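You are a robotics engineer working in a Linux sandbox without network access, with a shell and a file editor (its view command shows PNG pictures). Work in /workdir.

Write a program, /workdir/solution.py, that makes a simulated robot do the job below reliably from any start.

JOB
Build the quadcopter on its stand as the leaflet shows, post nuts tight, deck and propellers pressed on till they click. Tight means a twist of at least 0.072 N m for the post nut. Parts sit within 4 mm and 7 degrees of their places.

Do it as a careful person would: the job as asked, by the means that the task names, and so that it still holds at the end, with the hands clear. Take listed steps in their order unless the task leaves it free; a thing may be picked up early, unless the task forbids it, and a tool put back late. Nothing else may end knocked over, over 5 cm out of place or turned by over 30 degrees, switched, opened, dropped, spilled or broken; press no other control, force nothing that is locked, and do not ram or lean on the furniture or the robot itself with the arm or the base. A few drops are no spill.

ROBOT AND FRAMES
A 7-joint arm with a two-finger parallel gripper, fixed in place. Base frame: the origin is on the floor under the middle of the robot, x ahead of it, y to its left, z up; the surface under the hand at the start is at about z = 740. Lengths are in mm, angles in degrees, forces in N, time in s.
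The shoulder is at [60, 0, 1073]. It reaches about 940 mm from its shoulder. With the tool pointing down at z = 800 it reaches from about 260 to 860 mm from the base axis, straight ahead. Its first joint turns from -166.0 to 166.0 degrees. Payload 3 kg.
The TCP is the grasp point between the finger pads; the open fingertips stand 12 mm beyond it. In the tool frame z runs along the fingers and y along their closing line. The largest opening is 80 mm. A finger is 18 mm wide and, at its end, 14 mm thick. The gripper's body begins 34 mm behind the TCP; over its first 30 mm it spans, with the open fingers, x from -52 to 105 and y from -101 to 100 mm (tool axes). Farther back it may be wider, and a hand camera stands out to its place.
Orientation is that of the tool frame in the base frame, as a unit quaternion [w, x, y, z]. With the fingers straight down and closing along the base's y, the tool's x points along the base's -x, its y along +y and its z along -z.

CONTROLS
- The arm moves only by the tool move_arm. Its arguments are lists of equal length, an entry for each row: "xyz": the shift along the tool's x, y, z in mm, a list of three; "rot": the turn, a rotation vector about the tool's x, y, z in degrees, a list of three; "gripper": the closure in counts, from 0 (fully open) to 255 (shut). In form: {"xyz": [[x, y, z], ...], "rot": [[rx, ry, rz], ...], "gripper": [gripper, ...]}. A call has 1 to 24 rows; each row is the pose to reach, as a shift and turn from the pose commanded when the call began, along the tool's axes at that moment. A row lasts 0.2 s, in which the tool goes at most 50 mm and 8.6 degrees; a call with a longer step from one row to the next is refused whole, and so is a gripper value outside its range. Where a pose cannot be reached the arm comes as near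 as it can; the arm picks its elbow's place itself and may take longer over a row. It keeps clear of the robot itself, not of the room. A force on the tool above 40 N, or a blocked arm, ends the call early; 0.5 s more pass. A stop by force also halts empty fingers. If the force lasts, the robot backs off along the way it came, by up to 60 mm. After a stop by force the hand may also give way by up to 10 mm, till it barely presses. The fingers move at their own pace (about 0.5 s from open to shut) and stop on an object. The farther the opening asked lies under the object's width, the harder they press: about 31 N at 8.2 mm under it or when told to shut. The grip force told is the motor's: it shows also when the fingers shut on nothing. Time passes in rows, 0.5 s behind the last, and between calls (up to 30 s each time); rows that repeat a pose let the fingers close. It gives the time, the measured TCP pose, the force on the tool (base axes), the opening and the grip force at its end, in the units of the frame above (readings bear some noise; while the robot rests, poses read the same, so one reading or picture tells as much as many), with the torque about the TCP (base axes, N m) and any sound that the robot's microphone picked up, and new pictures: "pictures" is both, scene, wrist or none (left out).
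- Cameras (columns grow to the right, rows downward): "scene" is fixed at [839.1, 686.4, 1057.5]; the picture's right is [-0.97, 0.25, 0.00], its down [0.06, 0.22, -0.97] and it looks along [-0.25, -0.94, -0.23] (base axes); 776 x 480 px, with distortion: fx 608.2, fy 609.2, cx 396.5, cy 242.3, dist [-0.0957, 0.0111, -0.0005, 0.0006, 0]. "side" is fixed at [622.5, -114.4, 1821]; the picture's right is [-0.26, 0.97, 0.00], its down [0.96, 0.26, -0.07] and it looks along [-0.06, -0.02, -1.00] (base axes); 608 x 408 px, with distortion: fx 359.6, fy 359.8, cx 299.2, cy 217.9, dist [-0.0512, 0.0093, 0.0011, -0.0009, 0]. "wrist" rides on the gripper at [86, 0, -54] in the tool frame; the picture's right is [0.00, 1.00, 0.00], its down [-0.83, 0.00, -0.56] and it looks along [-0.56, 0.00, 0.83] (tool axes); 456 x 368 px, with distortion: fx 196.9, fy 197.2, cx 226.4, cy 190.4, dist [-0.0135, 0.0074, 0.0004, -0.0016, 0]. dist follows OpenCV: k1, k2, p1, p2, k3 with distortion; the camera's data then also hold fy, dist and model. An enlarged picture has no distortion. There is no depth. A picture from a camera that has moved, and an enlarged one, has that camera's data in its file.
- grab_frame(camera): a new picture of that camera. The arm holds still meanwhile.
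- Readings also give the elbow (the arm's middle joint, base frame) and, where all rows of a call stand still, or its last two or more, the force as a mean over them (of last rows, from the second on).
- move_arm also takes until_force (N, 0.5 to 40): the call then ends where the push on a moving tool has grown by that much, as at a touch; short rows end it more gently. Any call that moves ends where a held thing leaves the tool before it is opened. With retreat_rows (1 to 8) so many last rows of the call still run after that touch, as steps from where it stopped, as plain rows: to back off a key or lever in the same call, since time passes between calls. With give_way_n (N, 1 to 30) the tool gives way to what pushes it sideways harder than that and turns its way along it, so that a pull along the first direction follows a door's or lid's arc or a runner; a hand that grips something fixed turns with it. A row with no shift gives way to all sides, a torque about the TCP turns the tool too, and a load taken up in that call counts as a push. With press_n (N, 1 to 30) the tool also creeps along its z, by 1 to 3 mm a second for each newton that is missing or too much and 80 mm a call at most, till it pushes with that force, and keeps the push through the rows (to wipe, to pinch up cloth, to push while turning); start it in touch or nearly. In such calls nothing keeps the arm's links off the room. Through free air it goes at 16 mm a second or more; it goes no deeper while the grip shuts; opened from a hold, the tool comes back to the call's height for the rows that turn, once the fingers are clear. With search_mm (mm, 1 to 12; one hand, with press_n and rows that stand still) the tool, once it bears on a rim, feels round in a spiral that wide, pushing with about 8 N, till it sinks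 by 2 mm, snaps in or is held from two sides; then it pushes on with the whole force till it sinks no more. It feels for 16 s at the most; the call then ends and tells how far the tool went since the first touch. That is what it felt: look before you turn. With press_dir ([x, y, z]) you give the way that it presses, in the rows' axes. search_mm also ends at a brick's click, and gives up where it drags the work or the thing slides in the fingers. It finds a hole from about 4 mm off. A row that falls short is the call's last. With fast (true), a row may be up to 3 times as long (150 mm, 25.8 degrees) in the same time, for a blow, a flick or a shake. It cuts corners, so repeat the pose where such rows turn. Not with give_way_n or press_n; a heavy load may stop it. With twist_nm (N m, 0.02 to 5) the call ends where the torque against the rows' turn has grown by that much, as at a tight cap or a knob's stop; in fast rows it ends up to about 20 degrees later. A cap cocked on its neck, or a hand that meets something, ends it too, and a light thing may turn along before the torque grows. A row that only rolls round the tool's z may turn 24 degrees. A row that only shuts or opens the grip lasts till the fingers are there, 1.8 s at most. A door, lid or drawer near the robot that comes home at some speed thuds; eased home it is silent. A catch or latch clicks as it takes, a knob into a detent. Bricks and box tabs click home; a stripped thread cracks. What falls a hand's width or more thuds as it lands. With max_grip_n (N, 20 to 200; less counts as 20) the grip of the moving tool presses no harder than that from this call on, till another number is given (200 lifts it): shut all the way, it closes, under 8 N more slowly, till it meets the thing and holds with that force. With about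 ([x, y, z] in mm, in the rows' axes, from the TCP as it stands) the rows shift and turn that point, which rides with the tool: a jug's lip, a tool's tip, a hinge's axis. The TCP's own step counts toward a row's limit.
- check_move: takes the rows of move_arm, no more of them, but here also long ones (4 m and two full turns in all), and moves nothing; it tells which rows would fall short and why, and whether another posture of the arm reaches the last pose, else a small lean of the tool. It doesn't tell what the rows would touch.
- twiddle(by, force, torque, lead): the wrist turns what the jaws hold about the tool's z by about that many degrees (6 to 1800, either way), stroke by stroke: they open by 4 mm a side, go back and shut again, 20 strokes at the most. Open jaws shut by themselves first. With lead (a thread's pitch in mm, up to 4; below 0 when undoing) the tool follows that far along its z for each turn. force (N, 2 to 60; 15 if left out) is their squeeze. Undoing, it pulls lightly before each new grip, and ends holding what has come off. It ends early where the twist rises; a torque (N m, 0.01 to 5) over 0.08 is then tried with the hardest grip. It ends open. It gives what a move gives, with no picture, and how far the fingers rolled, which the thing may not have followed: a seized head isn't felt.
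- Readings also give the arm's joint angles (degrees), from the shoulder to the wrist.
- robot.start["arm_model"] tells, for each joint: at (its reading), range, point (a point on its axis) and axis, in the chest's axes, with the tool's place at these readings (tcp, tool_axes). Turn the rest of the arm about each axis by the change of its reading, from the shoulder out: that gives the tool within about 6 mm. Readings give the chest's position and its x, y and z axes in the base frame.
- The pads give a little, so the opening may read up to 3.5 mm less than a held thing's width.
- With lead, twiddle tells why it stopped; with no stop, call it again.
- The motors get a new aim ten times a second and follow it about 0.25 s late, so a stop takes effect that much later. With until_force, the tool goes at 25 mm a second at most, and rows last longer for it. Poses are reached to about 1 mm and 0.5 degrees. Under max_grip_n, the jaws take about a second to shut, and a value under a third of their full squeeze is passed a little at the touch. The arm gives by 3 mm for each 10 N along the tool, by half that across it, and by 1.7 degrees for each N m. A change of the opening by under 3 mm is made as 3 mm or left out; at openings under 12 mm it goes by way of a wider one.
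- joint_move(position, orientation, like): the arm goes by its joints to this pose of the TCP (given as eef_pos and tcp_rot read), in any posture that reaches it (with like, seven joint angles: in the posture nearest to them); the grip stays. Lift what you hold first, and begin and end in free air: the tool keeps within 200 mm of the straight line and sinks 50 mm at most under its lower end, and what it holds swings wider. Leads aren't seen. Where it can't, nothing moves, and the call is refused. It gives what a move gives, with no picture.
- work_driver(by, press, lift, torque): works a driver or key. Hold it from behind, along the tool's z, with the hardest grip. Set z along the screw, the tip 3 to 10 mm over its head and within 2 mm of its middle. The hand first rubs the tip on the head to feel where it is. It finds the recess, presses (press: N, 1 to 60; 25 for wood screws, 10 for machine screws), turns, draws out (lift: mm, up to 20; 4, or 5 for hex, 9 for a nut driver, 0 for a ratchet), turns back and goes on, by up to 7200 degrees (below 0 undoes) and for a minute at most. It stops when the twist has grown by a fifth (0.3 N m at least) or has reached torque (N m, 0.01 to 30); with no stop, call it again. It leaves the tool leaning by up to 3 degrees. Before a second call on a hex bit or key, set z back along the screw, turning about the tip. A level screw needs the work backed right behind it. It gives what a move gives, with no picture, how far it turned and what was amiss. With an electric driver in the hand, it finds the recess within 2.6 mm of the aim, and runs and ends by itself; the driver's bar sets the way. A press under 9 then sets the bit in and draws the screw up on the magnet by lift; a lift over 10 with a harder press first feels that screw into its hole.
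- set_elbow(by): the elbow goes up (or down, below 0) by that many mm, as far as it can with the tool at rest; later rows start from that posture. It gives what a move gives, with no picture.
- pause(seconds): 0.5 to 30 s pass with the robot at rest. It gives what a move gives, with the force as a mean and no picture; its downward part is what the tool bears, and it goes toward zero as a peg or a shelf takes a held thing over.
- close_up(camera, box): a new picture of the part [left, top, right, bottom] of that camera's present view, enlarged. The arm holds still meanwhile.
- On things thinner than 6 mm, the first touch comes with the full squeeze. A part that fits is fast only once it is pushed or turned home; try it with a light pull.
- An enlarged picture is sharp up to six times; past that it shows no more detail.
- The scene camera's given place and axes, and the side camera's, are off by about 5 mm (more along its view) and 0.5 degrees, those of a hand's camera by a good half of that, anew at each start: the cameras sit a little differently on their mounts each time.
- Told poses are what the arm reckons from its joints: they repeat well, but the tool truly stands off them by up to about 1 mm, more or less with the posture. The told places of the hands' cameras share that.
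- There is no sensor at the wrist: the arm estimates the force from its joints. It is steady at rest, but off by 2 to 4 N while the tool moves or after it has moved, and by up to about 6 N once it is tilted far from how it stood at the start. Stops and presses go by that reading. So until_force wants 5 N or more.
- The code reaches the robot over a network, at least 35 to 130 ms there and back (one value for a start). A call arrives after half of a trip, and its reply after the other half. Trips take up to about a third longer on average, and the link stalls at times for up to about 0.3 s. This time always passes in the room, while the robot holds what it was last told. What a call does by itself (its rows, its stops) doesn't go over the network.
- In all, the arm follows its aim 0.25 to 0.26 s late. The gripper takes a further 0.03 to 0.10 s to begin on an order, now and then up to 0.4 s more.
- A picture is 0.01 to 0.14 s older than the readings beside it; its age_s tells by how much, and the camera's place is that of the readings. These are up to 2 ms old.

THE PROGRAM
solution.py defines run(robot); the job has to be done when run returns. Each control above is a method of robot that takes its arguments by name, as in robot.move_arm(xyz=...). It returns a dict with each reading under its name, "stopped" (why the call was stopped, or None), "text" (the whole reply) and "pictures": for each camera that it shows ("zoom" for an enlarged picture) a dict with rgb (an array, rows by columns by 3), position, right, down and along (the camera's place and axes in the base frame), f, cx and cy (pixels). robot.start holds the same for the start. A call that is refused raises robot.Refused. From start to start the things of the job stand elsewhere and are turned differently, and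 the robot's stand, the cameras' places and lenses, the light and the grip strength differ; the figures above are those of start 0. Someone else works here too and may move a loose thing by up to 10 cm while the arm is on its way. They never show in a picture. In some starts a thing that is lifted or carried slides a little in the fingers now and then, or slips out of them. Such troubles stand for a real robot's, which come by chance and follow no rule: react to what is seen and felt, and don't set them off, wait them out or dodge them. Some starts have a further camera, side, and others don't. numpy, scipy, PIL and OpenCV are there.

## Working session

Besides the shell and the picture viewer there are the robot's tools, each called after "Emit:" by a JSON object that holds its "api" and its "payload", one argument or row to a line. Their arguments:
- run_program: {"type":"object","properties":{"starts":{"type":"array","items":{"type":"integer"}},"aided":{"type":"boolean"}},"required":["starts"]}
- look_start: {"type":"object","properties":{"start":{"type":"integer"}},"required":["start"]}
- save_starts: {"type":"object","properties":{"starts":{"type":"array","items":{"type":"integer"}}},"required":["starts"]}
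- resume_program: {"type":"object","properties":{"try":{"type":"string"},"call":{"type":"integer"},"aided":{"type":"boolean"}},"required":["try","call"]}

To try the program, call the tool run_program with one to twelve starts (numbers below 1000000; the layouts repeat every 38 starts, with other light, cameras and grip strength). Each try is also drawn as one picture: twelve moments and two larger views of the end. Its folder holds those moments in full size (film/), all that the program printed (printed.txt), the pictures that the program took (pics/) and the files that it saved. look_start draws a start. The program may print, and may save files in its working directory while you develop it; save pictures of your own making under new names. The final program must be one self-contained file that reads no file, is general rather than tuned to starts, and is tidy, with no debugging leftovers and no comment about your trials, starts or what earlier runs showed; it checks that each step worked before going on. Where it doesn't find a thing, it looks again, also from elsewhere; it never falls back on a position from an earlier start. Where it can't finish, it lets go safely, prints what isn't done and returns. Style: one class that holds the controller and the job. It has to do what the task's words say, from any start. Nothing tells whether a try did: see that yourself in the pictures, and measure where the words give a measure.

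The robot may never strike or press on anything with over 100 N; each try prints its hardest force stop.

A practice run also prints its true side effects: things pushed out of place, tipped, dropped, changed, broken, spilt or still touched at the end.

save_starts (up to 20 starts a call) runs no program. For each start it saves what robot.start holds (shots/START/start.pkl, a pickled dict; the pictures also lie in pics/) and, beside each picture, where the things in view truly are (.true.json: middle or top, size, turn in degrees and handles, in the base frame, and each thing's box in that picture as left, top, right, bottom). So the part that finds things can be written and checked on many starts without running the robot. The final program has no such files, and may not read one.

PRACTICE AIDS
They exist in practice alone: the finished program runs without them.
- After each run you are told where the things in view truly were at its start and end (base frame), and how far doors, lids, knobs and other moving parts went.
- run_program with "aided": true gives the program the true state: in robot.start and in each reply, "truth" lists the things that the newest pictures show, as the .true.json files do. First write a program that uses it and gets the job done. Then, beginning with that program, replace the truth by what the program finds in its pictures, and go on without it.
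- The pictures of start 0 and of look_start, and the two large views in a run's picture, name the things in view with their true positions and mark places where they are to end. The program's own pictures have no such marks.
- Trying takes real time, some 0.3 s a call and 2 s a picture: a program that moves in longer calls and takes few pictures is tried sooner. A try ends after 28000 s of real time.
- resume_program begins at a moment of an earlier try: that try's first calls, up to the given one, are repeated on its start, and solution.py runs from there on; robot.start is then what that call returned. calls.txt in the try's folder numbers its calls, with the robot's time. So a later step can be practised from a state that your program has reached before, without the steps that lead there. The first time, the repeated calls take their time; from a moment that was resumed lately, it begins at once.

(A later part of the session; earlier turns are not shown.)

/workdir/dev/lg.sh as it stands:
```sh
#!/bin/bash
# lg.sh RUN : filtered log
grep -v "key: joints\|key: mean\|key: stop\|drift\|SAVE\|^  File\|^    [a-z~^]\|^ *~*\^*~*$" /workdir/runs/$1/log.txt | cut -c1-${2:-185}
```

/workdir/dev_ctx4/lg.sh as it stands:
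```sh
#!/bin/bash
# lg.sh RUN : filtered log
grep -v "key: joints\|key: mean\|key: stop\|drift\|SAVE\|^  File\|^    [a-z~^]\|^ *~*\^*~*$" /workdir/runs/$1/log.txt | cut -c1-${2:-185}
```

Emit:
{"api": "run_program", "payload": {
  "starts": [0,1,2,3,6,7,9,10,12,13,14,15],
  "aided": true
}}

```text
start 0: the program ran to its end; ended at 2080 s after 1202 calls; force stops 1, the hardest at 40 N; side effects: none; picture: runs/017_start0/film.png
truly, at the start (base frame, mm): frame plate middle [934.0, -111.0, 749.0], turned -45.0 degrees; red motor arm middle [806.0, 75.0, 755.0], turned 43.0 degrees; red motor arm middle [604.0, 51.0, 755.0], turned 28.0 degrees; black motor arm middle [755.0, 119.0, 755.0], turned -137.0 degrees; black motor arm middle [727.0, -58.0, 755.0], turned 130.0 degrees; power board middle [478.0, -332.0, 752.0], turned -138.0 degrees; autopilot board middle [404.0, -392.0, 753.0], turned -56.0 degrees; flight camera middle [685.0, -231.0, 751.0], turned -16.0 degrees; small battery middle [436.0, -249.0, 753.0], turned -135.0 degrees; post nut middle [241.0, -345.0, 747.0], turned 19.0 degrees; post nut middle [442.0, -194.0, 747.0], turned 142.0 degrees; post nut middle [428.0, -51.0, 747.0], turned -59.0 degrees; post nut middle [603.0, -266.0, 749.0], turned -73.0 degrees; battery deck middle [352.0, -478.0, 748.0], turned -143.0 degrees; orange propeller middle [245.0, -289.0, 747.0], turned 44.0 degrees; white propeller middle [205.0, -267.0, 747.0], turned -125.0 degrees
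truly, at the end (base frame, mm): frame plate middle [561.0, -158.0, 770.0], turned -135.0 degrees; red motor arm middle [561.0, -90.0, 779.0], turned 90.0 degrees; red motor arm middle [493.0, -157.0, 779.0], turned 180.0 degrees; black motor arm middle [560.0, -225.0, 779.0], turned -90.0 degrees; black motor arm middle [629.0, -158.0, 779.0], turned 0.0 degrees; power board middle [561.0, -158.0, 771.0], turned -45.0 degrees; autopilot board middle [561.0, -158.0, 790.0], turned -135.0 degrees; flight camera middle [524.0, -121.0, 774.0], turned -135.0 degrees; small battery middle [561.0, -157.0, 812.0], turned -136.0 degrees; post nut middle [589.0, -158.0, 785.0], turned -81.0 degrees; post nut middle [533.0, -158.0, 785.0], turned -25.0 degrees; post nut middle [561.0, -130.0, 785.0], turned 174.0 degrees; battery deck middle [561.0, -158.0, 803.0], turned 45.0 degrees; orange propeller middle [560.0, -271.0, 794.0], turned -90.0 degrees; white propeller middle [674.0, -158.0, 794.0], turned -1.0 degrees; white propeller middle [448.0, -157.0, 794.0], turned 0.0 degrees
setback: the lying nut has moved
The quadcopter is built.

start 1: the program ran to its end; ended at 2302 s after 1442 calls; force stops 1, the hardest at 40 N; side effects: none; picture: runs/017_start1/film.png
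truly, at the start (base frame, mm): frame plate middle [582.0, 570.0, 755.0], turned 66.0 degrees; red motor arm middle [367.0, 367.0, 755.0], turned 32.0 degrees; red motor arm middle [298.0, 533.0, 755.0], turned 93.0 degrees; black motor arm middle [402.0, 493.0, 755.0], turned 75.0 degrees; black motor arm middle [496.0, 430.0, 755.0], turned 118.0 degrees; power board middle [513.0, 50.0, 752.0], turned -90.0 degrees; autopilot board middle [510.0, -44.0, 753.0], turned 1.0 degrees; flight camera middle [625.0, 412.0, 751.0], turned -52.0 degrees; small battery middle [702.0, -12.0, 753.0], turned -6.0 degrees; post nut middle [311.0, -198.0, 747.0], turned -61.0 degrees; post nut middle [344.0, -35.0, 747.0], turned 22.0 degrees; post nut middle [299.0, 289.0, 747.0], turned -163.0 degrees; post nut middle [303.0, 201.0, 747.0], turned 64.0 degrees; battery deck middle [586.0, -139.0, 748.0], turned -96.0 degrees; orange propeller middle [333.0, 77.0, 747.0], turned -178.0 degrees; white propeller middle [289.0, -21.0, 747.0], turned -75.0 degrees
truly, at the end (base frame, mm): frame plate middle [458.0, 235.0, 770.0], turned -90.0 degrees; red motor arm middle [410.0, 187.0, 779.0], turned -135.0 degrees; red motor arm middle [410.0, 283.0, 779.0], turned 135.0 degrees; black motor arm middle [506.0, 187.0, 779.0], turned -45.0 degrees; black motor arm middle [506.0, 283.0, 779.0], turned 45.0 degrees; power board middle [459.0, 234.0, 771.0], turned -180.0 degrees; autopilot board middle [458.0, 234.0, 790.0], turned -90.0 degrees; flight camera middle [406.0, 234.0, 774.0], turned -90.0 degrees; small battery middle [458.0, 235.0, 812.0], turned -90.0 degrees; post nut middle [478.0, 255.0, 785.0], turned -17.0 degrees; post nut middle [438.0, 215.0, 785.0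], turned -92.0 degrees; post nut middle [438.0, 255.0, 785.0], turned -135.0 degrees; post nut middle [478.0, 215.0, 785.0], turned -136.0 degrees; battery deck middle [458.0, 235.0, 803.0], turned 90.0 degrees; orange propeller middle [414.0, 544.0, 747.0], turned 164.0 degrees; white propeller middle [538.0, 315.0, 794.0], turned 46.0 degrees
setback: the nut slipped out of the fingers
setback: the orange propeller slipped out of the fingers
setback: the white propeller slipped out of the fingers
setback: the orange propeller is not where it was
setback: the orange propeller is not where it was
setback: the orange propeller does not look as it should
setback: the orange propeller does not look as it should
setback: no orange propeller is to be seen
setback: no orange propeller is to be seen
setback: no orange propeller is to be seen
setback: no orange propeller is to be seen
Giving up: the orange propeller could not be fitted
Not fitted: 1 x orange propeller

start 2: the program ran to its end; ended at 2064 s after 1188 calls; force stops 1, the hardest at 40 N; side effects: none; picture: runs/017_start2/film.png
truly, at the start (base frame, mm): frame plate middle [586.0, 405.0, 759.0], turned 26.0 degrees; red motor arm middle [391.0, 467.0, 755.0], turned -100.0 degrees; red motor arm middle [307.0, 467.0, 755.0], turned 91.0 degrees; black motor arm middle [530.0, 299.0, 755.0], turned 4.0 degrees; black motor arm middle [345.0, 233.0, 755.0], turned 67.0 degrees; power board middle [513.0, -50.0, 752.0], turned -90.0 degrees; autopilot board middle [513.0, -135.0, 753.0], turned 0.0 degrees; flight camera middle [639.0, 136.0, 751.0], turned -54.0 degrees; small battery middle [590.0, -71.0, 753.0], turned -40.0 degrees; post nut middle [449.0, -76.0, 747.0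], turned -11.0 degrees; post nut middle [449.0, 21.0, 747.0], turned -91.0 degrees; post nut middle [370.0, -55.0, 747.0], turned 59.0 degrees; post nut middle [729.0, -146.0, 747.0], turned -25.0 degrees; battery deck middle [606.0, -202.0, 748.0], turned -111.0 degrees; orange propeller middle [315.0, 22.0, 747.0], turned -80.0 degrees; white propeller middle [288.0, -130.0, 747.0], turned -86.0 degrees
truly, at the end (base frame, mm): frame plate middle [458.0, 135.0, 770.0], turned -90.0 degrees; red motor arm middle [410.0, 184.0, 779.0], turned 135.0 degrees; red motor arm middle [410.0, 88.0, 779.0], turned -135.0 degrees; black motor arm middle [506.0, 88.0, 779.0], turned -46.0 degrees; black motor arm middle [506.0, 184.0, 779.0], turned 45.0 degrees; power board middle [458.0, 136.0, 771.0], turned -180.0 degrees; autopilot board middle [458.0, 136.0, 790.0], turned -91.0 degrees; flight camera middle [405.0, 135.0, 774.0], turned -91.0 degrees; small battery middle [458.0, 136.0, 812.0], turned -89.0 degrees; post nut middle [438.0, 156.0, 785.0], turned -174.0 degrees; post nut middle [478.0, 155.0, 785.0], turned -141.0 degrees; post nut middle [438.0, 116.0, 785.0], turned 179.0 degrees; post nut middle [478.0, 115.0, 785.0], turned -178.0 degrees; battery deck middle [458.0, 135.0, 803.0], turned 90.0 degrees; orange propeller middle [378.0, 215.0, 794.0], turned -44.0 degrees; white propeller middle [377.0, 56.0, 794.0], turned -135.0 degrees
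setback: the red arm does not sit right
setback: the red arm has slid in the fingers
The quadcopter is built.

start 3: the program ran to its end; ended at 2119 s after 1171 calls; force stops 0; side effects: none; picture: runs/017_start3/film.png
truly, at the start (base frame, mm): frame plate middle [754.0, 546.0, 758.0], turned 27.0 degrees; red motor arm middle [581.0, 504.0, 755.0], turned 117.0 degrees; red motor arm middle [496.0, 503.0, 755.0], turned 107.0 degrees; black motor arm middle [669.0, 647.0, 755.0], turned -176.0 degrees; black motor arm middle [739.0, 383.0, 755.0], turned -70.0 degrees; power board middle [654.0, 94.0, 752.0], turned -86.0 degrees; autopilot board middle [663.0, 15.0, 753.0], turned 0.0 degrees; flight camera middle [662.0, 161.0, 751.0], turned -88.0 degrees; small battery middle [743.0, 139.0, 753.0], turned 27.0 degrees; post nut middle [556.0, 415.0, 747.0], turned 23.0 degrees; post nut middle [600.0, 174.0, 747.0], turned -16.0 degrees; post nut middle [728.0, -4.0, 747.0], turned -39.0 degrees; post nut middle [747.0, 237.0, 747.0], turned 15.0 degrees; battery deck middle [676.0, -94.0, 748.0], turned -95.0 degrees; orange propeller middle [447.0, 200.0, 747.0], turned 162.0 degrees; white propeller middle [481.0, 48.0, 747.0], turned 91.0 degrees
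truly, at the end (base frame, mm): frame plate middle [608.0, 285.0, 770.0], turned -90.0 degrees; red motor arm middle [560.0, 334.0, 779.0], turned 135.0 degrees; red motor arm middle [560.0, 238.0, 779.0], turned -135.0 degrees; black motor arm middle [656.0, 334.0, 779.0], turned 45.0 degrees; black motor arm middle [656.0, 237.0, 779.0], turned -46.0 degrees; power board middle [609.0, 285.0, 771.0], turned 89.0 degrees; autopilot board middle [608.0, 285.0, 790.0], turned -90.0 degrees; flight camera middle [556.0, 286.0, 774.0], turned -91.0 degrees; small battery middle [608.0, 285.0, 812.0], turned -90.0 degrees; post nut middle [628.0, 305.0, 785.0], turned -163.0 degrees; post nut middle [588.0, 305.0, 785.0], turned 174.0 degrees; post nut middle [628.0, 265.0, 785.0], turned -86.0 degrees; post nut middle [588.0, 265.0, 785.0], turned -103.0 degrees; battery deck middle [608.0, 285.0, 803.0], turned 90.0 degrees; orange propeller middle [528.0, 366.0, 794.0], turned -45.0 degrees; white propeller middle [527.0, 206.0, 794.0], turned 45.0 degrees
The quadcopter is built.

start 6: the program ran to its end; ended at 1874 s after 1080 calls; force stops 0; side effects: none; picture: runs/017_start6/film.png
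truly, at the start (base frame, mm): frame plate middle [600.0, 653.0, 756.0], turned -21.0 degrees; red motor arm middle [499.0, 536.0, 755.0], turned 78.0 degrees; red motor arm middle [347.0, 548.0, 755.0], turned 89.0 degrees; black motor arm middle [412.0, 641.0, 755.0], turned -76.0 degrees; black motor arm middle [665.0, 475.0, 755.0], turned -9.0 degrees; power board middle [568.0, 152.0, 752.0], turned -89.0 degrees; autopilot board middle [563.0, 65.0, 753.0], turned 0.0 degrees; flight camera middle [633.0, 177.0, 751.0], turned 151.0 degrees; small battery middle [670.0, 51.0, 753.0], turned -104.0 degrees; post nut middle [392.0, 443.0, 747.0], turned -16.0 degrees; post nut middle [665.0, 284.0, 747.0], turned -20.0 degrees; post nut middle [422.0, 144.0, 747.0], turned -157.0 degrees; post nut middle [686.0, 332.0, 747.0], turned -12.0 degrees; battery deck middle [668.0, -29.0, 748.0], turned -70.0 degrees; orange propeller middle [340.0, 63.0, 747.0], turned -91.0 degrees; white propeller middle [477.0, 226.0, 750.0], turned -8.0 degrees
truly, at the end (base frame, mm): frame plate middle [508.0, 335.0, 770.0], turned -90.0 degrees; red motor arm middle [460.0, 383.0, 779.0], turned 136.0 degrees; red motor arm middle [460.0, 287.0, 779.0], turned -135.0 degrees; black motor arm middle [556.0, 288.0, 779.0], turned -45.0 degrees; black motor arm middle [556.0, 384.0, 779.0], turned 46.0 degrees; power board middle [508.0, 336.0, 771.0], turned 180.0 degrees; autopilot board middle [508.0, 336.0, 790.0], turned -89.0 degrees; flight camera middle [456.0, 336.0, 774.0], turned -90.0 degrees; small battery middle [508.0, 335.0, 812.0], turned 90.0 degrees; post nut middle [488.0, 355.0, 785.0], turned -57.0 degrees; post nut middle [528.0, 356.0, 785.0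], turned 61.0 degrees; post nut middle [488.0, 315.0, 785.0], turned -34.0 degrees; post nut middle [528.0, 316.0, 785.0], turned -94.0 degrees; battery deck middle [508.0, 335.0, 803.0], turned -90.0 degrees; orange propeller middle [428.0, 415.0, 794.0], turned -44.0 degrees; white propeller middle [587.0, 416.0, 794.0], turned 45.0 degrees
The white propeller is fastened, but the pictures do not confirm its place.
The quadcopter is built.

start 7: the program ran to its end; ended at 2089 s after 1137 calls; force stops 1, the hardest at 40 N; side effects: none; picture: runs/017_start7/film.png
truly, at the start (base frame, mm): frame plate middle [356.0, 478.0, 749.0], turned 111.0 degrees; red motor arm middle [568.0, 679.0, 755.0], turned -177.0 degrees; red motor arm middle [297.0, 627.0, 755.0], turned 94.0 degrees; black motor arm middle [380.0, 636.0, 755.0], turned -109.0 degrees; black motor arm middle [605.0, 542.0, 755.0], turned 72.0 degrees; power board middle [508.0, 157.0, 752.0], turned -92.0 degrees; autopilot board middle [513.0, 65.0, 753.0], turned 0.0 degrees; flight camera middle [619.0, 334.0, 751.0], turned -110.0 degrees; small battery middle [718.0, -22.0, 753.0], turned 69.0 degrees; post nut middle [323.0, 259.0, 747.0], turned -145.0 degrees; post nut middle [620.0, 52.0, 747.0], turned 171.0 degrees; post nut middle [601.0, 234.0, 747.0], turned -43.0 degrees; post nut middle [568.0, 323.0, 747.0], turned -73.0 degrees; battery deck middle [502.0, -27.0, 748.0], turned -174.0 degrees; orange propeller middle [570.0, 13.0, 747.0], turned -91.0 degrees; white propeller middle [358.0, -15.0, 747.0], turned 46.0 degrees
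truly, at the end (base frame, mm): frame plate middle [458.0, 336.0, 770.0], turned -90.0 degrees; red motor arm middle [410.0, 384.0, 779.0], turned 135.0 degrees; red motor arm middle [410.0, 288.0, 779.0], turned -135.0 degrees; black motor arm middle [506.0, 288.0, 779.0], turned -45.0 degrees; black motor arm middle [506.0, 384.0, 779.0], turned 45.0 degrees; power board middle [459.0, 336.0, 771.0], turned 180.0 degrees; autopilot board middle [459.0, 336.0, 790.0], turned -90.0 degrees; flight camera middle [406.0, 336.0, 774.0], turned -90.0 degrees; small battery middle [458.0, 336.0, 812.0], turned -90.0 degrees; post nut middle [478.0, 356.0, 785.0], turned -96.0 degrees; post nut middle [438.0, 316.0, 785.0], turned -104.0 degrees; post nut middle [478.0, 316.0, 785.0], turned -57.0 degrees; post nut middle [438.0, 356.0, 785.0], turned -25.0 degrees; battery deck middle [458.0, 336.0, 803.0], turned -90.0 degrees; orange propeller middle [538.0, 255.0, 794.0], turned 135.0 degrees; white propeller middle [378.0, 256.0, 794.0], turned 46.0 degrees
setback: an order was refused: it found no way there; nothing moved
setback: the camera has slid in the fingers
The quadcopter is built.

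start 9: the program ran to its end; ended at 1815 s after 1028 calls; force stops 0; side effects: none; picture: runs/017_start9/film.png
truly, at the start (base frame, mm): frame plate middle [272.0, 765.0, 759.0], turned 50.0 degrees; red motor arm middle [133.0, 695.0, 755.0], turned 137.0 degrees; red motor arm middle [31.0, 600.0, 755.0], turned 121.0 degrees; black motor arm middle [137.0, 617.0, 755.0], turned -50.0 degrees; black motor arm middle [181.0, 728.0, 755.0], turned 131.0 degrees; power board middle [504.0, 433.0, 752.0], turned -45.0 degrees; autopilot board middle [564.0, 367.0, 753.0], turned 40.0 degrees; flight camera middle [405.0, 410.0, 751.0], turned -77.0 degrees; small battery middle [683.0, 499.0, 753.0], turned 67.0 degrees; post nut middle [347.0, 375.0, 748.0], turned -46.0 degrees; post nut middle [245.0, 450.0, 747.0], turned -45.0 degrees; post nut middle [588.0, 448.0, 747.0], turned 161.0 degrees; post nut middle [350.0, 268.0, 747.0], turned -8.0 degrees; battery deck middle [629.0, 308.0, 748.0], turned -83.0 degrees; orange propeller middle [203.0, 418.0, 747.0], turned -31.0 degrees; white propeller middle [425.0, 267.0, 747.0], turned 123.0 degrees
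truly, at the end (base frame, mm): frame plate middle [334.0, 525.0, 770.0], turned -45.0 degrees; red motor arm middle [266.0, 525.0, 779.0], turned -180.0 degrees; red motor arm middle [334.0, 458.0, 779.0], turned -90.0 degrees; black motor arm middle [334.0, 593.0, 779.0], turned 90.0 degrees; black motor arm middle [402.0, 525.0, 779.0], turned 0.0 degrees; power board middle [334.0, 526.0, 771.0], turned -135.0 degrees; autopilot board middle [334.0, 525.0, 790.0], turned -45.0 degrees; flight camera middle [297.0, 488.0, 774.0], turned -45.0 degrees; small battery middle [334.0, 525.0, 812.0], turned -45.0 degrees; post nut middle [306.0, 525.0, 785.0], turned -176.0 degrees; post nut middle [362.0, 525.0, 785.0], turned -131.0 degrees; post nut middle [334.0, 554.0, 785.0], turned -126.0 degrees; post nut middle [334.0, 497.0, 785.0], turned -109.0 degrees; battery deck middle [334.0, 525.0, 803.0], turned -45.0 degrees; orange propeller middle [221.0, 525.0, 794.0], turned -179.0 degrees; white propeller middle [334.0, 412.0, 794.0], turned 90.0 degrees
The quadcopter is built.

start 10: the program ran to its end; ended at 333 s after 251 calls; force stops 0; side effects: none; picture: runs/017_start10/film.png
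truly, at the start (base frame, mm): frame plate middle [176.0, 768.0, 749.0], turned 34.0 degrees; red motor arm middle [-109.0, 756.0, 755.0], turned 44.0 degrees; red motor arm middle [-27.0, 556.0, 755.0], turned -49.0 degrees; black motor arm middle [-20.0, 696.0, 755.0], turned 112.0 degrees; black motor arm middle [108.0, 673.0, 755.0], turned 44.0 degrees; power board middle [355.0, 432.0, 752.0], turned -39.0 degrees; autopilot board middle [418.0, 372.0, 753.0], turned 29.0 degrees; flight camera middle [316.0, 481.0, 751.0], turned -120.0 degrees; small battery middle [415.0, 563.0, 753.0], turned -130.0 degrees; post nut middle [317.0, 573.0, 747.0], turned 172.0 degrees; post nut middle [281.0, 647.0, 747.0], turned -154.0 degrees; post nut middle [135.0, 629.0, 747.0], turned -109.0 degrees; post nut middle [373.0, 501.0, 747.0], turned 11.0 degrees; battery deck middle [622.0, 504.0, 748.0], turned 141.0 degrees; orange propeller middle [309.0, 352.0, 747.0], turned -23.0 degrees; white propeller middle [302.0, 229.0, 747.0], turned 127.0 degrees
truly, at the end (base frame, mm): frame plate middle [179.0, 771.0, 749.0], turned 34.0 degrees; red motor arm middle [-109.0, 756.0, 755.0], turned 44.0 degrees; red motor arm middle [-27.0, 556.0, 755.0], turned -49.0 degrees; black motor arm middle [-20.0, 696.0, 755.0], turned 112.0 degrees; black motor arm middle [108.0, 673.0, 755.0], turned 44.0 degrees; power board middle [355.0, 432.0, 752.0], turned -39.0 degrees; autopilot board middle [418.0, 372.0, 753.0], turned 29.0 degrees; flight camera middle [316.0, 481.0, 751.0], turned -120.0 degrees; small battery middle [415.0, 563.0, 753.0], turned -130.0 degrees; post nut middle [317.0, 573.0, 747.0], turned 172.0 degrees; post nut middle [281.0, 647.0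, 747.0], turned -154.0 degrees; post nut middle [135.0, 629.0, 747.0], turned -109.0 degrees; post nut middle [373.0, 501.0, 747.0], turned 11.0 degrees; battery deck middle [622.0, 504.0, 748.0], turned 141.0 degrees; orange propeller middle [309.0, 352.0, 747.0], turned -23.0 degrees; white propeller middle [302.0, 229.0, 747.0], turned 127.0 degrees
setback: the fingers met something beside the plate
setback: the fingers met something beside the plate
setback: the fingers met something beside the plate
setback: the fingers met something beside the plate
setback: the fingers met something beside the plate
setback: the fingers met something beside the plate
setback: the fingers met something beside the plate
setback: the fingers met something beside the plate
Giving up: the plate could not be fitted
Not fitted: 1 x plate, 2 x red arm, 2 x black arm, 1 x power board, 4 x nut, 1 x camera, 1 x autopilot, 1 x deck, 1 x battery, 2 x white propeller, 2 x orange propeller

start 12: the program ran to its end; ended at 2005 s after 1200 calls; force stops 0; side effects: none; picture: runs/017_start12/film.png
truly, at the start (base frame, mm): frame plate middle [519.0, 400.0, 755.0], turned -87.0 degrees; red motor arm middle [700.0, 468.0, 755.0], turned 141.0 degrees; red motor arm middle [321.0, 428.0, 755.0], turned -123.0 degrees; black motor arm middle [338.0, 293.0, 755.0], turned 24.0 degrees; black motor arm middle [621.0, 251.0, 755.0], turned -35.0 degrees; power board middle [505.0, -5.0, 752.0], turned -99.0 degrees; autopilot board middle [524.0, -91.0, 753.0], turned 26.0 degrees; flight camera middle [394.0, -55.0, 751.0], turned 31.0 degrees; small battery middle [487.0, 67.0, 753.0], turned -86.0 degrees; post nut middle [405.0, -197.0, 747.0], turned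 73.0 degrees; post nut middle [394.0, 74.0, 747.0], turned -99.0 degrees; post nut middle [662.0, 154.0, 747.0], turned -93.0 degrees; post nut middle [565.0, 76.0, 747.0], turned -19.0 degrees; battery deck middle [673.0, -131.0, 748.0], turned -45.0 degrees; orange propeller middle [354.0, -115.0, 747.0], turned -90.0 degrees; white propeller middle [295.0, -113.0, 747.0], turned -104.0 degrees
truly, at the end (base frame, mm): frame plate middle [458.0, 185.0, 770.0], turned -90.0 degrees; red motor arm middle [410.0, 234.0, 779.0], turned 134.0 degrees; red motor arm middle [410.0, 138.0, 779.0], turned -136.0 degrees; black motor arm middle [506.0, 137.0, 779.0], turned -45.0 degrees; black motor arm middle [506.0, 233.0, 779.0], turned 45.0 degrees; power board middle [458.0, 185.0, 771.0], turned 180.0 degrees; autopilot board middle [458.0, 186.0, 790.0], turned -90.0 degrees; flight camera middle [406.0, 186.0, 774.0], turned -90.0 degrees; small battery middle [458.0, 186.0, 812.0], turned -91.0 degrees; post nut middle [438.0, 205.0, 785.0], turned -129.0 degrees; post nut middle [438.0, 165.0, 785.0], turned 142.0 degrees; post nut middle [478.0, 205.0, 785.0], turned -96.0 degrees; post nut middle [478.0, 165.0, 785.0], turned -109.0 degrees; battery deck middle [458.0, 185.0, 803.0], turned -90.0 degrees; orange propeller middle [538.0, 105.0, 794.0], turned -45.0 degrees; white propeller middle [538.0, 265.0, 794.0], turned 44.0 degrees
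setback: the plate slipped out of the fingers
setback: the lying nut has moved
setback: the arm does not reach a pose
The quadcopter is built.

start 13: the program ran to its end; ended at 2056 s after 1162 calls; force stops 0; side effects: none; picture: runs/017_start13/film.png
truly, at the start (base frame, mm): frame plate middle [185.0, 717.0, 757.0], turned 163.0 degrees; red motor arm middle [278.0, 775.0, 755.0], turned -47.0 degrees; red motor arm middle [-11.0, 609.0, 755.0], turned -9.0 degrees; black motor arm middle [102.0, 519.0, 755.0], turned -30.0 degrees; black motor arm middle [225.0, 597.0, 755.0], turned -123.0 degrees; power board middle [459.0, 397.0, 752.0], turned -40.0 degrees; autopilot board middle [537.0, 340.0, 753.0], turned 34.0 degrees; flight camera middle [480.0, 531.0, 751.0], turned -137.0 degrees; small battery middle [434.0, 569.0, 753.0], turned -28.0 degrees; post nut middle [178.0, 397.0, 747.0], turned -92.0 degrees; post nut middle [563.0, 524.0, 747.0], turned -161.0 degrees; post nut middle [412.0, 336.0, 747.0], turned -152.0 degrees; post nut middle [347.0, 603.0, 747.0], turned 45.0 degrees; battery deck middle [666.0, 471.0, 748.0], turned -78.0 degrees; orange propeller middle [425.0, 202.0, 747.0], turned -26.0 degrees; white propeller middle [453.0, 83.0, 747.0], turned 128.0 degrees
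truly, at the end (base frame, mm): frame plate middle [299.0, 490.0, 770.0], turned -45.0 degrees; red motor arm middle [231.0, 490.0, 779.0], turned 180.0 degrees; red motor arm middle [299.0, 422.0, 779.0], turned -91.0 degrees; black motor arm middle [367.0, 490.0, 779.0], turned 0.0 degrees; black motor arm middle [299.0, 558.0, 779.0], turned 90.0 degrees; power board middle [299.0, 490.0, 771.0], turned -46.0 degrees; autopilot board middle [299.0, 490.0, 790.0], turned -45.0 degrees; flight camera middle [262.0, 453.0, 774.0], turned -45.0 degrees; small battery middle [299.0, 490.0, 812.0], turned 135.0 degrees; post nut middle [299.0, 462.0, 785.0], turned -128.0 degrees; post nut middle [271.0, 490.0, 785.0], turned -129.0 degrees; post nut middle [327.0, 490.0, 785.0], turned -128.0 degrees; post nut middle [299.0, 518.0, 785.0], turned -159.0 degrees; battery deck middle [299.0, 490.0, 803.0], turned -45.0 degrees; orange propeller middle [412.0, 490.0, 794.0], turned 0.0 degrees; white propeller middle [300.0, 603.0, 796.0], turned 90.0 degrees
setback: the lying nut slipped out of the fingers
setback: the orange propeller does not click
The quadcopter is built.

start 14: the program ran to its end; ended at 367 s after 250 calls; force stops 0; side effects: none; picture: runs/017_start14/film.png
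truly, at the start (base frame, mm): frame plate middle [881.0, -100.0, 749.0], turned 173.0 degrees; red motor arm middle [638.0, 42.0, 755.0], turned -118.0 degrees; red motor arm middle [519.0, 69.0, 755.0], turned 9.0 degrees; black motor arm middle [712.0, 106.0, 755.0], turned 140.0 degrees; black motor arm middle [669.0, -134.0, 755.0], turned -18.0 degrees; power board middle [395.0, -327.0, 752.0], turned -131.0 degrees; autopilot board middle [338.0, -388.0, 753.0], turned -45.0 degrees; flight camera middle [347.0, -254.0, 751.0], turned -48.0 degrees; small battery middle [413.0, -514.0, 753.0], turned -56.0 degrees; post nut middle [214.0, -163.0, 747.0], turned 7.0 degrees; post nut middle [176.0, -256.0, 747.0], turned 29.0 degrees; post nut middle [620.0, -288.0, 747.0], turned 162.0 degrees; post nut middle [518.0, -391.0, 747.0], turned -113.0 degrees; battery deck middle [276.0, -483.0, 748.0], turned -136.0 degrees; orange propeller middle [313.0, -147.0, 747.0], turned -88.0 degrees; white propeller middle [135.0, -361.0, 747.0], turned 132.0 degrees
truly, at the end (base frame, mm): frame plate middle [882.0, -98.0, 749.0], turned 174.0 degrees; red motor arm middle [638.0, 42.0, 755.0], turned -118.0 degrees; red motor arm middle [519.0, 69.0, 755.0], turned 9.0 degrees; black motor arm middle [712.0, 106.0, 755.0], turned 140.0 degrees; black motor arm middle [669.0, -134.0, 755.0], turned -18.0 degrees; power board middle [395.0, -327.0, 752.0], turned -131.0 degrees; autopilot board middle [338.0, -388.0, 753.0], turned -45.0 degrees; flight camera middle [347.0, -254.0, 751.0], turned -48.0 degrees; small battery middle [413.0, -514.0, 753.0], turned -56.0 degrees; post nut middle [214.0, -163.0, 747.0], turned 7.0 degrees; post nut middle [176.0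, -256.0, 747.0], turned 29.0 degrees; post nut middle [620.0, -288.0, 747.0], turned 162.0 degrees; post nut middle [518.0, -391.0, 747.0], turned -113.0 degrees; battery deck middle [276.0, -483.0, 748.0], turned -136.0 degrees; orange propeller middle [313.0, -147.0, 747.0], turned -88.0 degrees; white propeller middle [135.0, -361.0, 747.0], turned 132.0 degrees
setback: the fingers met something beside the plate
setback: the fingers met something beside the plate
setback: the fingers met something beside the plate
setback: the fingers met something beside the plate
setback: the fingers met something beside the plate
setback: the fingers met something beside the plate
setback: the fingers met something beside the plate
setback: the fingers met something beside the plate
Giving up: the plate could not be fitted
Not fitted: 1 x plate, 2 x red arm, 2 x black arm, 1 x power board, 4 x nut, 1 x camera, 1 x autopilot, 1 x deck, 1 x battery, 2 x white propeller, 2 x orange propeller

start 15: the program ran to its end; ended at 1950 s after 1120 calls; force stops 0; side effects: none; picture: runs/017_start15/film.png
truly, at the start (base frame, mm): frame plate middle [99.0, 614.0, 754.0], turned -33.0 degrees; red motor arm middle [50.0, 444.0, 755.0], turned -176.0 degrees; red motor arm middle [-65.0, 558.0, 755.0], turned 146.0 degrees; black motor arm middle [-48.0, 644.0, 755.0], turned -52.0 degrees; black motor arm middle [1.0, 762.0, 755.0], turned 17.0 degrees; power board middle [360.0, 439.0, 752.0], turned -45.0 degrees; autopilot board middle [426.0, 384.0, 753.0], turned 44.0 degrees; flight camera middle [295.0, 459.0, 751.0], turned 75.0 degrees; small battery middle [575.0, 439.0, 753.0], turned 111.0 degrees; post nut middle [383.0, 335.0, 747.0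], turned 133.0 degrees; post nut middle [499.0, 303.0, 747.0], turned 170.0 degrees; post nut middle [543.0, 334.0, 747.0], turned -141.0 degrees; post nut middle [169.0, 706.0, 747.0], turned 162.0 degrees; battery deck middle [280.0, 371.0, 748.0], turned 143.0 degrees; orange propeller middle [177.0, 323.0, 747.0], turned -75.0 degrees; white propeller middle [277.0, 197.0, 747.0], turned -44.0 degrees
truly, at the end (base frame, mm): frame plate middle [193.0, 526.0, 770.0], turned -45.0 degrees; red motor arm middle [193.0, 458.0, 779.0], turned -90.0 degrees; red motor arm middle [125.0, 526.0, 779.0], turned -180.0 degrees; black motor arm middle [193.0, 594.0, 779.0], turned 90.0 degrees; black motor arm middle [260.0, 526.0, 779.0], turned 0.0 degrees; power board middle [193.0, 526.0, 771.0], turned 45.0 degrees; autopilot board middle [193.0, 526.0, 790.0], turned -45.0 degrees; flight camera middle [156.0, 488.0, 774.0], turned -45.0 degrees; small battery middle [193.0, 526.0, 812.0], turned 134.0 degrees; post nut middle [193.0, 498.0, 785.0], turned 161.0 degrees; post nut middle [193.0, 554.0, 785.0], turned 27.0 degrees; post nut middle [165.0, 526.0, 785.0], turned -88.0 degrees; post nut middle [221.0, 526.0, 785.0], turned -54.0 degrees; battery deck middle [193.0, 526.0, 803.0], turned 135.0 degrees; orange propeller middle [306.0, 526.0, 794.0], turned -180.0 degrees; white propeller middle [193.0, 413.0, 794.0], turned -90.0 degrees
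setback: an order was refused: it found no way there; nothing moved
setback: the battery has moved
The quadcopter is built.
```

```bash
cd /workdir; grep -h -A1 "STRIP" runs/017_start{0,7}/log.txt | grep -v "key: fing\|^--" | cut -c1-170; echo; dev/lg.sh 017_start10 170 | sed -n 6,22p;  dev/lg.sh 017_start14 170 | sed -n 6,14p; echo; dev/lg.sh 017_start13 170 | grep -A200 "INSTALL white" | grep "push\|heard\|inspect\|SETB\|STOP\|inserted\|grasp"
```

```text
[802 t1530]   STRIP 0.11 (90.0, False) None
[803 t1552]   STRIP 0.15 (90.0, False) None
[804 t1565]   STRIP 0.2 (90.0, False) None
[805 t1586]   STRIP 0.27 (90.0, False) None
[806 t1598]   STRIP 0.35 (90.0, False) None
[812 t1605] inspect nut True [ 0.56  0.41 -0.01  0.12  0.13 -5.03] shown 0.94 o117 TRUE [ 0.1  0.5 -0.2] tilt 0
[717 t1506]   STRIP 0.11 (3.0, True) the twist at the wrist rose to the torque asked for
[718 t1516]   STRIP 0.15 (90.0, False) None
[719 t1531]   STRIP 0.2 (90.0, False) None
[720 t1545]   STRIP 0.27 (90.0, False) None
[721 t1564]   STRIP 0.35 (90.0, False) None
[727 t1571] inspect nut True [  0.25   1.3   -0.37  -0.16  -0.06 -11.  ] shown 0.88 o108 TRUE [-0.2 -0.1 -1.2] tilt 0

[54 t68] == INSTALL plate
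[60 t83] locate plate [-159.25 -183.48   -0.43] yaw 78.9 tilt 0.1 moved 0.8 fits 11 shown 0.88 o001
[60 t83] grasp plate grip [ 0. 20. 18.] yaw 90 lean 0 w 44.1 o 54.1
[70 t98]   descend left 5.66 err [-0.39  0.23 -5.66  0.08  0.14 -0.  ] F [-0.1  0.2  1.3]
[70 t98] SETBACK the fingers met something beside the plate
[78 t109] locate plate [-159.64 -183.38   -1.04] yaw 79.0 tilt 0.1 moved 1.0 fits 3 shown 0.89 o002
[78 t109] grasp plate grip [ 0. 20. 18.] yaw 90 lean 0 w 44.1 o 54.1
[88 t120]   descend left 5.97 err [ 0.26 -0.04 -5.97  0.08  0.14  0.09] F [0.  0.8 1.2]
[88 t120] SETBACK the fingers met something beside the plate
[96 t131] locate plate [-160.06 -183.75   -0.84] yaw 79.0 tilt 0.1 moved 0.8 fits 3 shown 0.90 o003
[96 t131] grasp plate grip [ 0. 20. 18.] yaw 90 lean 0 w 44.1 o 54.1
[106 t142]   descend left 5.87 err [-0.19  0.03 -5.87  0.21 -0.3  -0.47] F [0.5 0.6 2.1]
[106 t142] SETBACK the fingers met something beside the plate
[108 t145] SURVEY ['plate', 'red arm', 'black arm', 'power board', 'nut', 'lying nut', 'camera', 'autopilot', 'deck', 'battery', 'white propeller', 'orange propeller']
[134 t173]   surveyed 18
[140 t188] locate plate [-160.91 -183.33   -0.77] yaw 78.9 tilt 0.1 moved 0.6 fits 3 shown 0.92 o004
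[140 t188] grasp plate grip [ 0. 20. 18.] yaw 90 lean 0 w 44.1 o 54.1
[53 t64] == INSTALL plate
[61 t83] locate plate [-235.22 -316.95   -0.22] yaw -51.8 tilt 0.0 moved 0.7 fits 11 shown 0.82 o001
[61 t83] grasp plate grip [ 0.   18.76 19.92] yaw 90 lean 15 w 44.1 o 54.1
[71 t98]   descend left 1.96 err [ 1.04 -0.55 -1.75  0.31  0.05  0.19] F [-4.1 -0.4  7.3]
[71 t98] SETBACK the fingers met something beside the plate
[79 t112] locate plate [-235.51 -317.92   -0.5 ] yaw -51.9 tilt 0.0 moved 0.8 fits 11 shown 0.75 o002
[79 t112] grasp plate grip [ 0.   18.76 19.92] yaw 90 lean 15 w 44.1 o 54.1
[89 t128]   descend left 2.19 err [ 0.99 -0.5  -2.    0.44  0.29  0.26] F [-1.8  1.1  8.4]
[89 t128] SETBACK the fingers met something beside the plate

[941 t1774] grasp white propeller grip [-0.  0. 14.] yaw -0 lean 0 w 14 o 24
[972 t1808]   inserted [ 0.28 -0.22  1.56  0.03 -0.04 -0.24]
[972 t1808]   push 25 {} from [ 0.28 -0.22  1.56  0.03 -0.04 -0.24]
[974 t1811]   pushed [ 0.84 -0.78  0.37 -0.21 -0.28 -0.24] [-0.2 -0.1 11.8] clicked False
[974 t1811]   push 30 {} from [ 0.84 -0.78  0.37 -0.21 -0.28 -0.24]
[975 t1814]    key: heard snap
[976 t1815]   pushed [ 1.14 -0.79 -0.83 -0.21 -0.28 -0.24] [-0.2 -2.7 11.4] clicked True
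[977 t1817]    key: heard pop
[983 t1824] inspect white propeller True [ 0.43 -0.53  1.32  0.03 -0.53 -0.05] shown 0.89 o152 
[989 t1832] grasp white propeller grip [-0.  0. 14.] yaw -0 lean 0 w 14 o 24
[1014 t1864]   inserted [ 0.58 -0.55  1.04  0.12  0.05  0.02]
[1014 t1864]   push 25 {} from [ 0.58 -0.55  1.04  0.12  0.05  0.02]
[1016 t1867]   pushed [ 1.64 -0.38 -0.28 -0.04 -0.27  0.02] [-0.4 -4.5 13.6] clicked False
[1016 t1867]   push 30 {} from [ 1.64 -0.38 -0.28 -0.04 -0.27  0.02]
[1017 t1870]    key: heard snap
[1018 t1870]   pushed [ 1.44 -0.28 -0.97 -0.04 -0.27  0.02] [-0.3 -4.9 14.7] clicked True
[1019 t1872]    key: heard pop
[1025 t1879] inspect white propeller True [ 0.82  0.18  1.08 -0.54  0.07 -0.02] shown 0.89 o159 TRUE [ 0.   0.4 -1.2] tilt 0
[1031 t1887] grasp orange propeller grip [-0.  0. 14.] yaw -0 lean 0 w 14 o 24
[1058 t1920]   inserted [-0.46 -0.02  0.69 -0.2   0.04  0.06]
[1058 t1920]   push 25 {} from [-0.46 -0.02  0.69 -0.2   0.04  0.06]
[1060 t1923]   pushed [-0.64 -0.33 -0.31 -0.2  -0.08  0.06] [-3.  -1.8 12.5] clicked False
[1060 t1923]   push 30 {} from [-0.64 -0.33 -0.31 -0.2  -0.08  0.06]
[1062 t1926]   pushed [-0.64 -0.43 -0.31 -0.2  -0.08  0.06] [-2.8 -2.2 12.7] clicked False
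[1062 t1926]   push 30 {'search_mm': 2} from [-0.64 -0.43 -0.31 -0.2  -0.08  0.06]
[1063 t1933]    STOP: stopped in row 10: it sank and bears again, or is held from two sides; the commanded pose is now the F [ 0.1 -0.7  2. ] w 13.2 at [-78.86  79.22  60
[1064 t1934]   pushed [ 0.19  1.09  0.58 -0.66  0.26 -0.75] [-0.3 -1.2  5.3] clicked False
[1064 t1934] SETBACK the orange propeller does not click
[1079 t1958] grasp orange propeller grip [-0.  0. 14.] yaw -0 lean 0 w 14 o 24
[1110 t1990]   inserted [-0.29 -0.23  0.69 -0.15  0.16  0.04]
[1110 t1990]   push 25 {} from [-0.29 -0.23  0.69 -0.15  0.16  0.04]
[1111 t1993]    key: heard snap
[1112 t1994]   pushed [-0.56 -1.22 -1.2  -0.04  0.04  0.04] [ 0.1  0.8 11.1] clicked True
[1119 t2004] inspect orange propeller True [ 0.08 -0.16  0.55 -0.66 -0.23  0.12] shown 0.93 o176 TRUE [-0.2  0.1  0.4] tilt 0
[1125 t2011] grasp orange propeller grip [-0.  0. 14.] yaw -0 lean 0 w 14 o 24
[1150 t2040]   inserted [-0.55 -0.78  0.67 -0.14  0.15  0.07]
[1150 t2040]   push 25 {} from [-0.55 -0.78  0.67 -0.14  0.15  0.07]
[1151 t2043]    key: heard snap
[1152 t2044]   pushed [-0.77 -0.93 -1.43 -0.48 -0.19 -0.05] [ 1.9 -1.   9.8] clicked True
[1159 t2052] inspect orange propeller True [ 0.18 -0.24 -0.61  1.71  0.02 -0.02] shown 0.94 o183 
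```

```bash
cd /workdir; for s in 0 1 2 3 6 7 9 12 13 15; do echo "== $s $(grep -h "  twiddle" runs/017_start$s/log.txt | sed 's/.*(\([0-9.]*\), \(.\).*/\1\2/' | tr '\n' ' ')"; dev/lg.sh 017_start$s 170 | grep -A900 "INSTALL deck" | grep "push\|heard\|inspect.*prop" | sed 's/^\[[0-9]* t[0-9]*\] *//' | awk '/^push /{printf "P%s ",$2} /^pushed/{gsub(/[][]/," "); printf "(z%s F %s %s %s) ",$4,$8,$9,$10} /heard/{printf "%s ",$3} /^inspect/{gsub(/[][]/," "); print "-> z",$7}'; done; grep -B7 -A10 -m1 "STRIP" runs/017_start0/log.txt | cut -c1-150 | grep -v "key: fing"
```

```text
== 0 1110.0F 1023.0T 1100.0F 1039.0T 1100.0F 1032.0T 1100.0F 1080.0F 2.0T 
P25 snap (z-0.37 F -2. 2. 11.3) P25 snap (z-0.65 F -0.5 2.3 7.3) -> z 0.37
P25 snap (z-0.29 F -1.2 1.1 11.4) -> z 0.03
P25 snap (z0.68 F -0.2 -0.7 11.7) -> z 0.67
P25 snap (z0.64 F -4.3 0.7 9.2) -> z 0.86
== 1 1110.0F 1051.0T 1110.0F 1033.0T 1100.0F 1080.0F 2.0T 1100.0F 1080.0F 2.0T 
P25 snap (z0.93 F -3.6 -2. 10.9) thud P25 snap (z-0.05 F -2.4 -0.7 5.7) -> z -0.29
P25 snap (z0.43 F -2.2 -3.9 12.3) -> z 0.67
P25 snap (z-0.72 F -0.7 0.8 9.5) -> z 0.13
== 2 1070.0F 1090.0F 34.0T 1070.0F 1080.0F 34.0T 1070.0F 1080.0F 42.0T 1070.0F 1080.0F 28.0T 
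P25 snap (z0.6 F -1.8 -0.1 6.2) P25 snap (z-0.5 F -0.8 -2.1 5.3) -> z 0.19
P25 snap (z0.72 F -4.4 -2.3 11.6) -> z 0.09
P25 snap (z-0.1 F -1.6 -0.7 10.6) -> z 0.48
P25 snap (z-0.27 F 1.1 -1.1 7.6) -> z 0.23
== 3 1100.0F 1080.0F 64.0T 1100.0F 1080.0F 159.0T 1090.0F 1080.0F 257.0T 1090.0F 1080.0F 60.0T 
P25 snap (z0.71 F -3.6 -2.5 13.7) P25 snap (z-0.29 F -3.4 -1.9 9.1) -> z 0.22
P25 snap (z1.42 F -1.7 -0.7 14.2) -> z 0.79
P25 snap (z-0.62 F -2.1 -0.8 13.6) -> z 0.78
P25 snap (z1.33 F -3.5 -4.4 12.9) -> z 0.48
== 6 1080.0F 1080.0F 58.0T 1090.0F 1080.0F 2.0T 1240.0F 943.0T 1090.0F 1080.0F 28.0T 
P25 snap (z0.54 F -2. 0.3 11.4) P25 snap (z-0.31 F -3.9 0. 10.4) pop -> z 2.08
P25 (z2.12 F -3. -1.5 12.5) P30 snap (z0.82 F -4.9 -1. 12.8) -> z 0.18
P25 snap (z0.6 F -2.4 -1.4 13.3) -> z 0.69
P25 snap (z0.78 F -2.5 -0.2 12.3) -> z -0.04
== 7 1270.0F 915.0T 1270.0F 904.0T 1090.0F 1080.0F 2.0T 1090.0F 1080.0F 2.0T 
P25 snap (z0.25 F -3.4 -1.5 9.3) P25 snap (z1.7 F -3.8 -2.6 6.5) -> z 1.32
P25 snap (z1.14 F -5.5 -2.6 12.6) -> z -1.04
P25 snap (z0.65 F -3.2 -2.5 8.8) -> z 0.69
P25 snap (z0.33 F -0.3 -1.9 8.4) -> z 0.3
== 9 1240.0F 941.0T 1240.0F 930.0T 1060.0F 1080.0F 38.0T 1240.0F 970.0T 
P25 snap (z0.69 F -0.8 -1.9 13.1) P25 snap (z0.63 F 0.2 -2.6 11.6) -> z 1.05
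P25 snap (z-0.15 F 1.2 -0.3 13.1) -> z 0.4
P25 snap (z0.48 F -0.4 -4.2 11.4) -> z 0.75
P25 snap (z0.23 F 1.6 -1.6 9.6) -> z -0.11
== 12 1110.0F 1039.0T 1070.0F 1080.0F 42.0T 1110.0F 1032.0T 1110.0F 1033.0T 
P25 snap (z0.87 F -0.9 -1.5 12.4) P25 snap (z-0.41 F 0.3 -1.6 6.5) -> z -0.33
P25 (z1.39 F -1.7 -4.6 11.2) P30 snap (z-0.51 F 0.9 -2.6 9.6) -> z 0.86
P25 snap (z1.49 F 1.7 0. 9.5) -> z 0.8
P25 snap (z-0.22 F 1.3 -2.9 6.5) -> z 0.09
== 13 1070.0F 1080.0F 28.0T 1070.0F 1080.0F 28.0T 1060.0F 1080.0F 126.0T 1060.0F 1080.0F 38.0T 
P25 snap (z-0.07 F -1.2 -3.6 11.9) P25 (z0.37 F -0.2 -0.1 11.8) P30 snap (z-0.83 F -0.2 -2.7 11.4) pop -> z 1.32
P25 (z-0.28 F -0.4 -4.5 13.6) P30 snap (z-0.97 F -0.3 -4.9 14.7) pop -> z 1.08
P25 (z-0.31 F -3. -1.8 12.5) P30 (z-0.31 F -2.8 -2.2 12.7) P30 (z0.58 F -0.3 -1.2 5.3) P25 snap (z-1.2 F 0.1 0.8 11.1) -> z 0.55
P25 snap (z-1.43 F 1.9 -1. 9.8) -> z -0.61
== 15 1090.0F 1080.0F 23.0T 1100.0F 1080.0F 2.0T 1090.0F 1080.0F 18.0T 1090.0F 1080.0F 2.0T 
P25 snap (z0.91 F -0.9 -4.6 11.3) P25 snap (z0.73 F 1.7 -0.6 9.2) -> z 1.04
P25 snap (z0.93 F 0.8 -3.6 12.7) -> z 0.33
P25 snap (z0.08 F 1.6 -0.6 11.4) -> z 0.13
P25 snap (z1.09 F -0.2 -0.1 12.) -> z 0.64
[799 t1430]   twiddle 1800 {'torque': 0.11} (1100.0, False) z 787.8 F [-0.7  1.1 -1. ]
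[800 t1496]   twiddle 1800 {'torque': 0.11} (1080.0, False) z 786.9 F [-0.5  0.4 -0.9]
[801 t1515]    STOP: the twist at the wrist rose to the torque asked for F [-0.4  0.6 -0.4] w 22.1 at [ 19.19 -20.21  46.7 ] yaw -134.9 tilt 0.0
[801 t1515]   twiddle 1800 {'torque': 0.11} (2.0, True) z 787.1 F [-0.4  0.6 -0.4]
[802 t1530]   STRIP 0.11 (90.0, False) None
[803 t1552]   STRIP 0.15 (90.0, False) None
[804 t1565]   STRIP 0.2 (90.0, False) None
[805 t1586]   STRIP 0.27 (90.0, False) None
[806 t1598]   STRIP 0.35 (90.0, False) None
[812 t1605] inspect nut True [ 0.56  0.41 -0.01  0.12  0.13 -5.03] shown 0.94 o117 TRUE [ 0.1  0.5 -0.2] tilt 0
[812 t1605] SAVE 10 cpu 45
```

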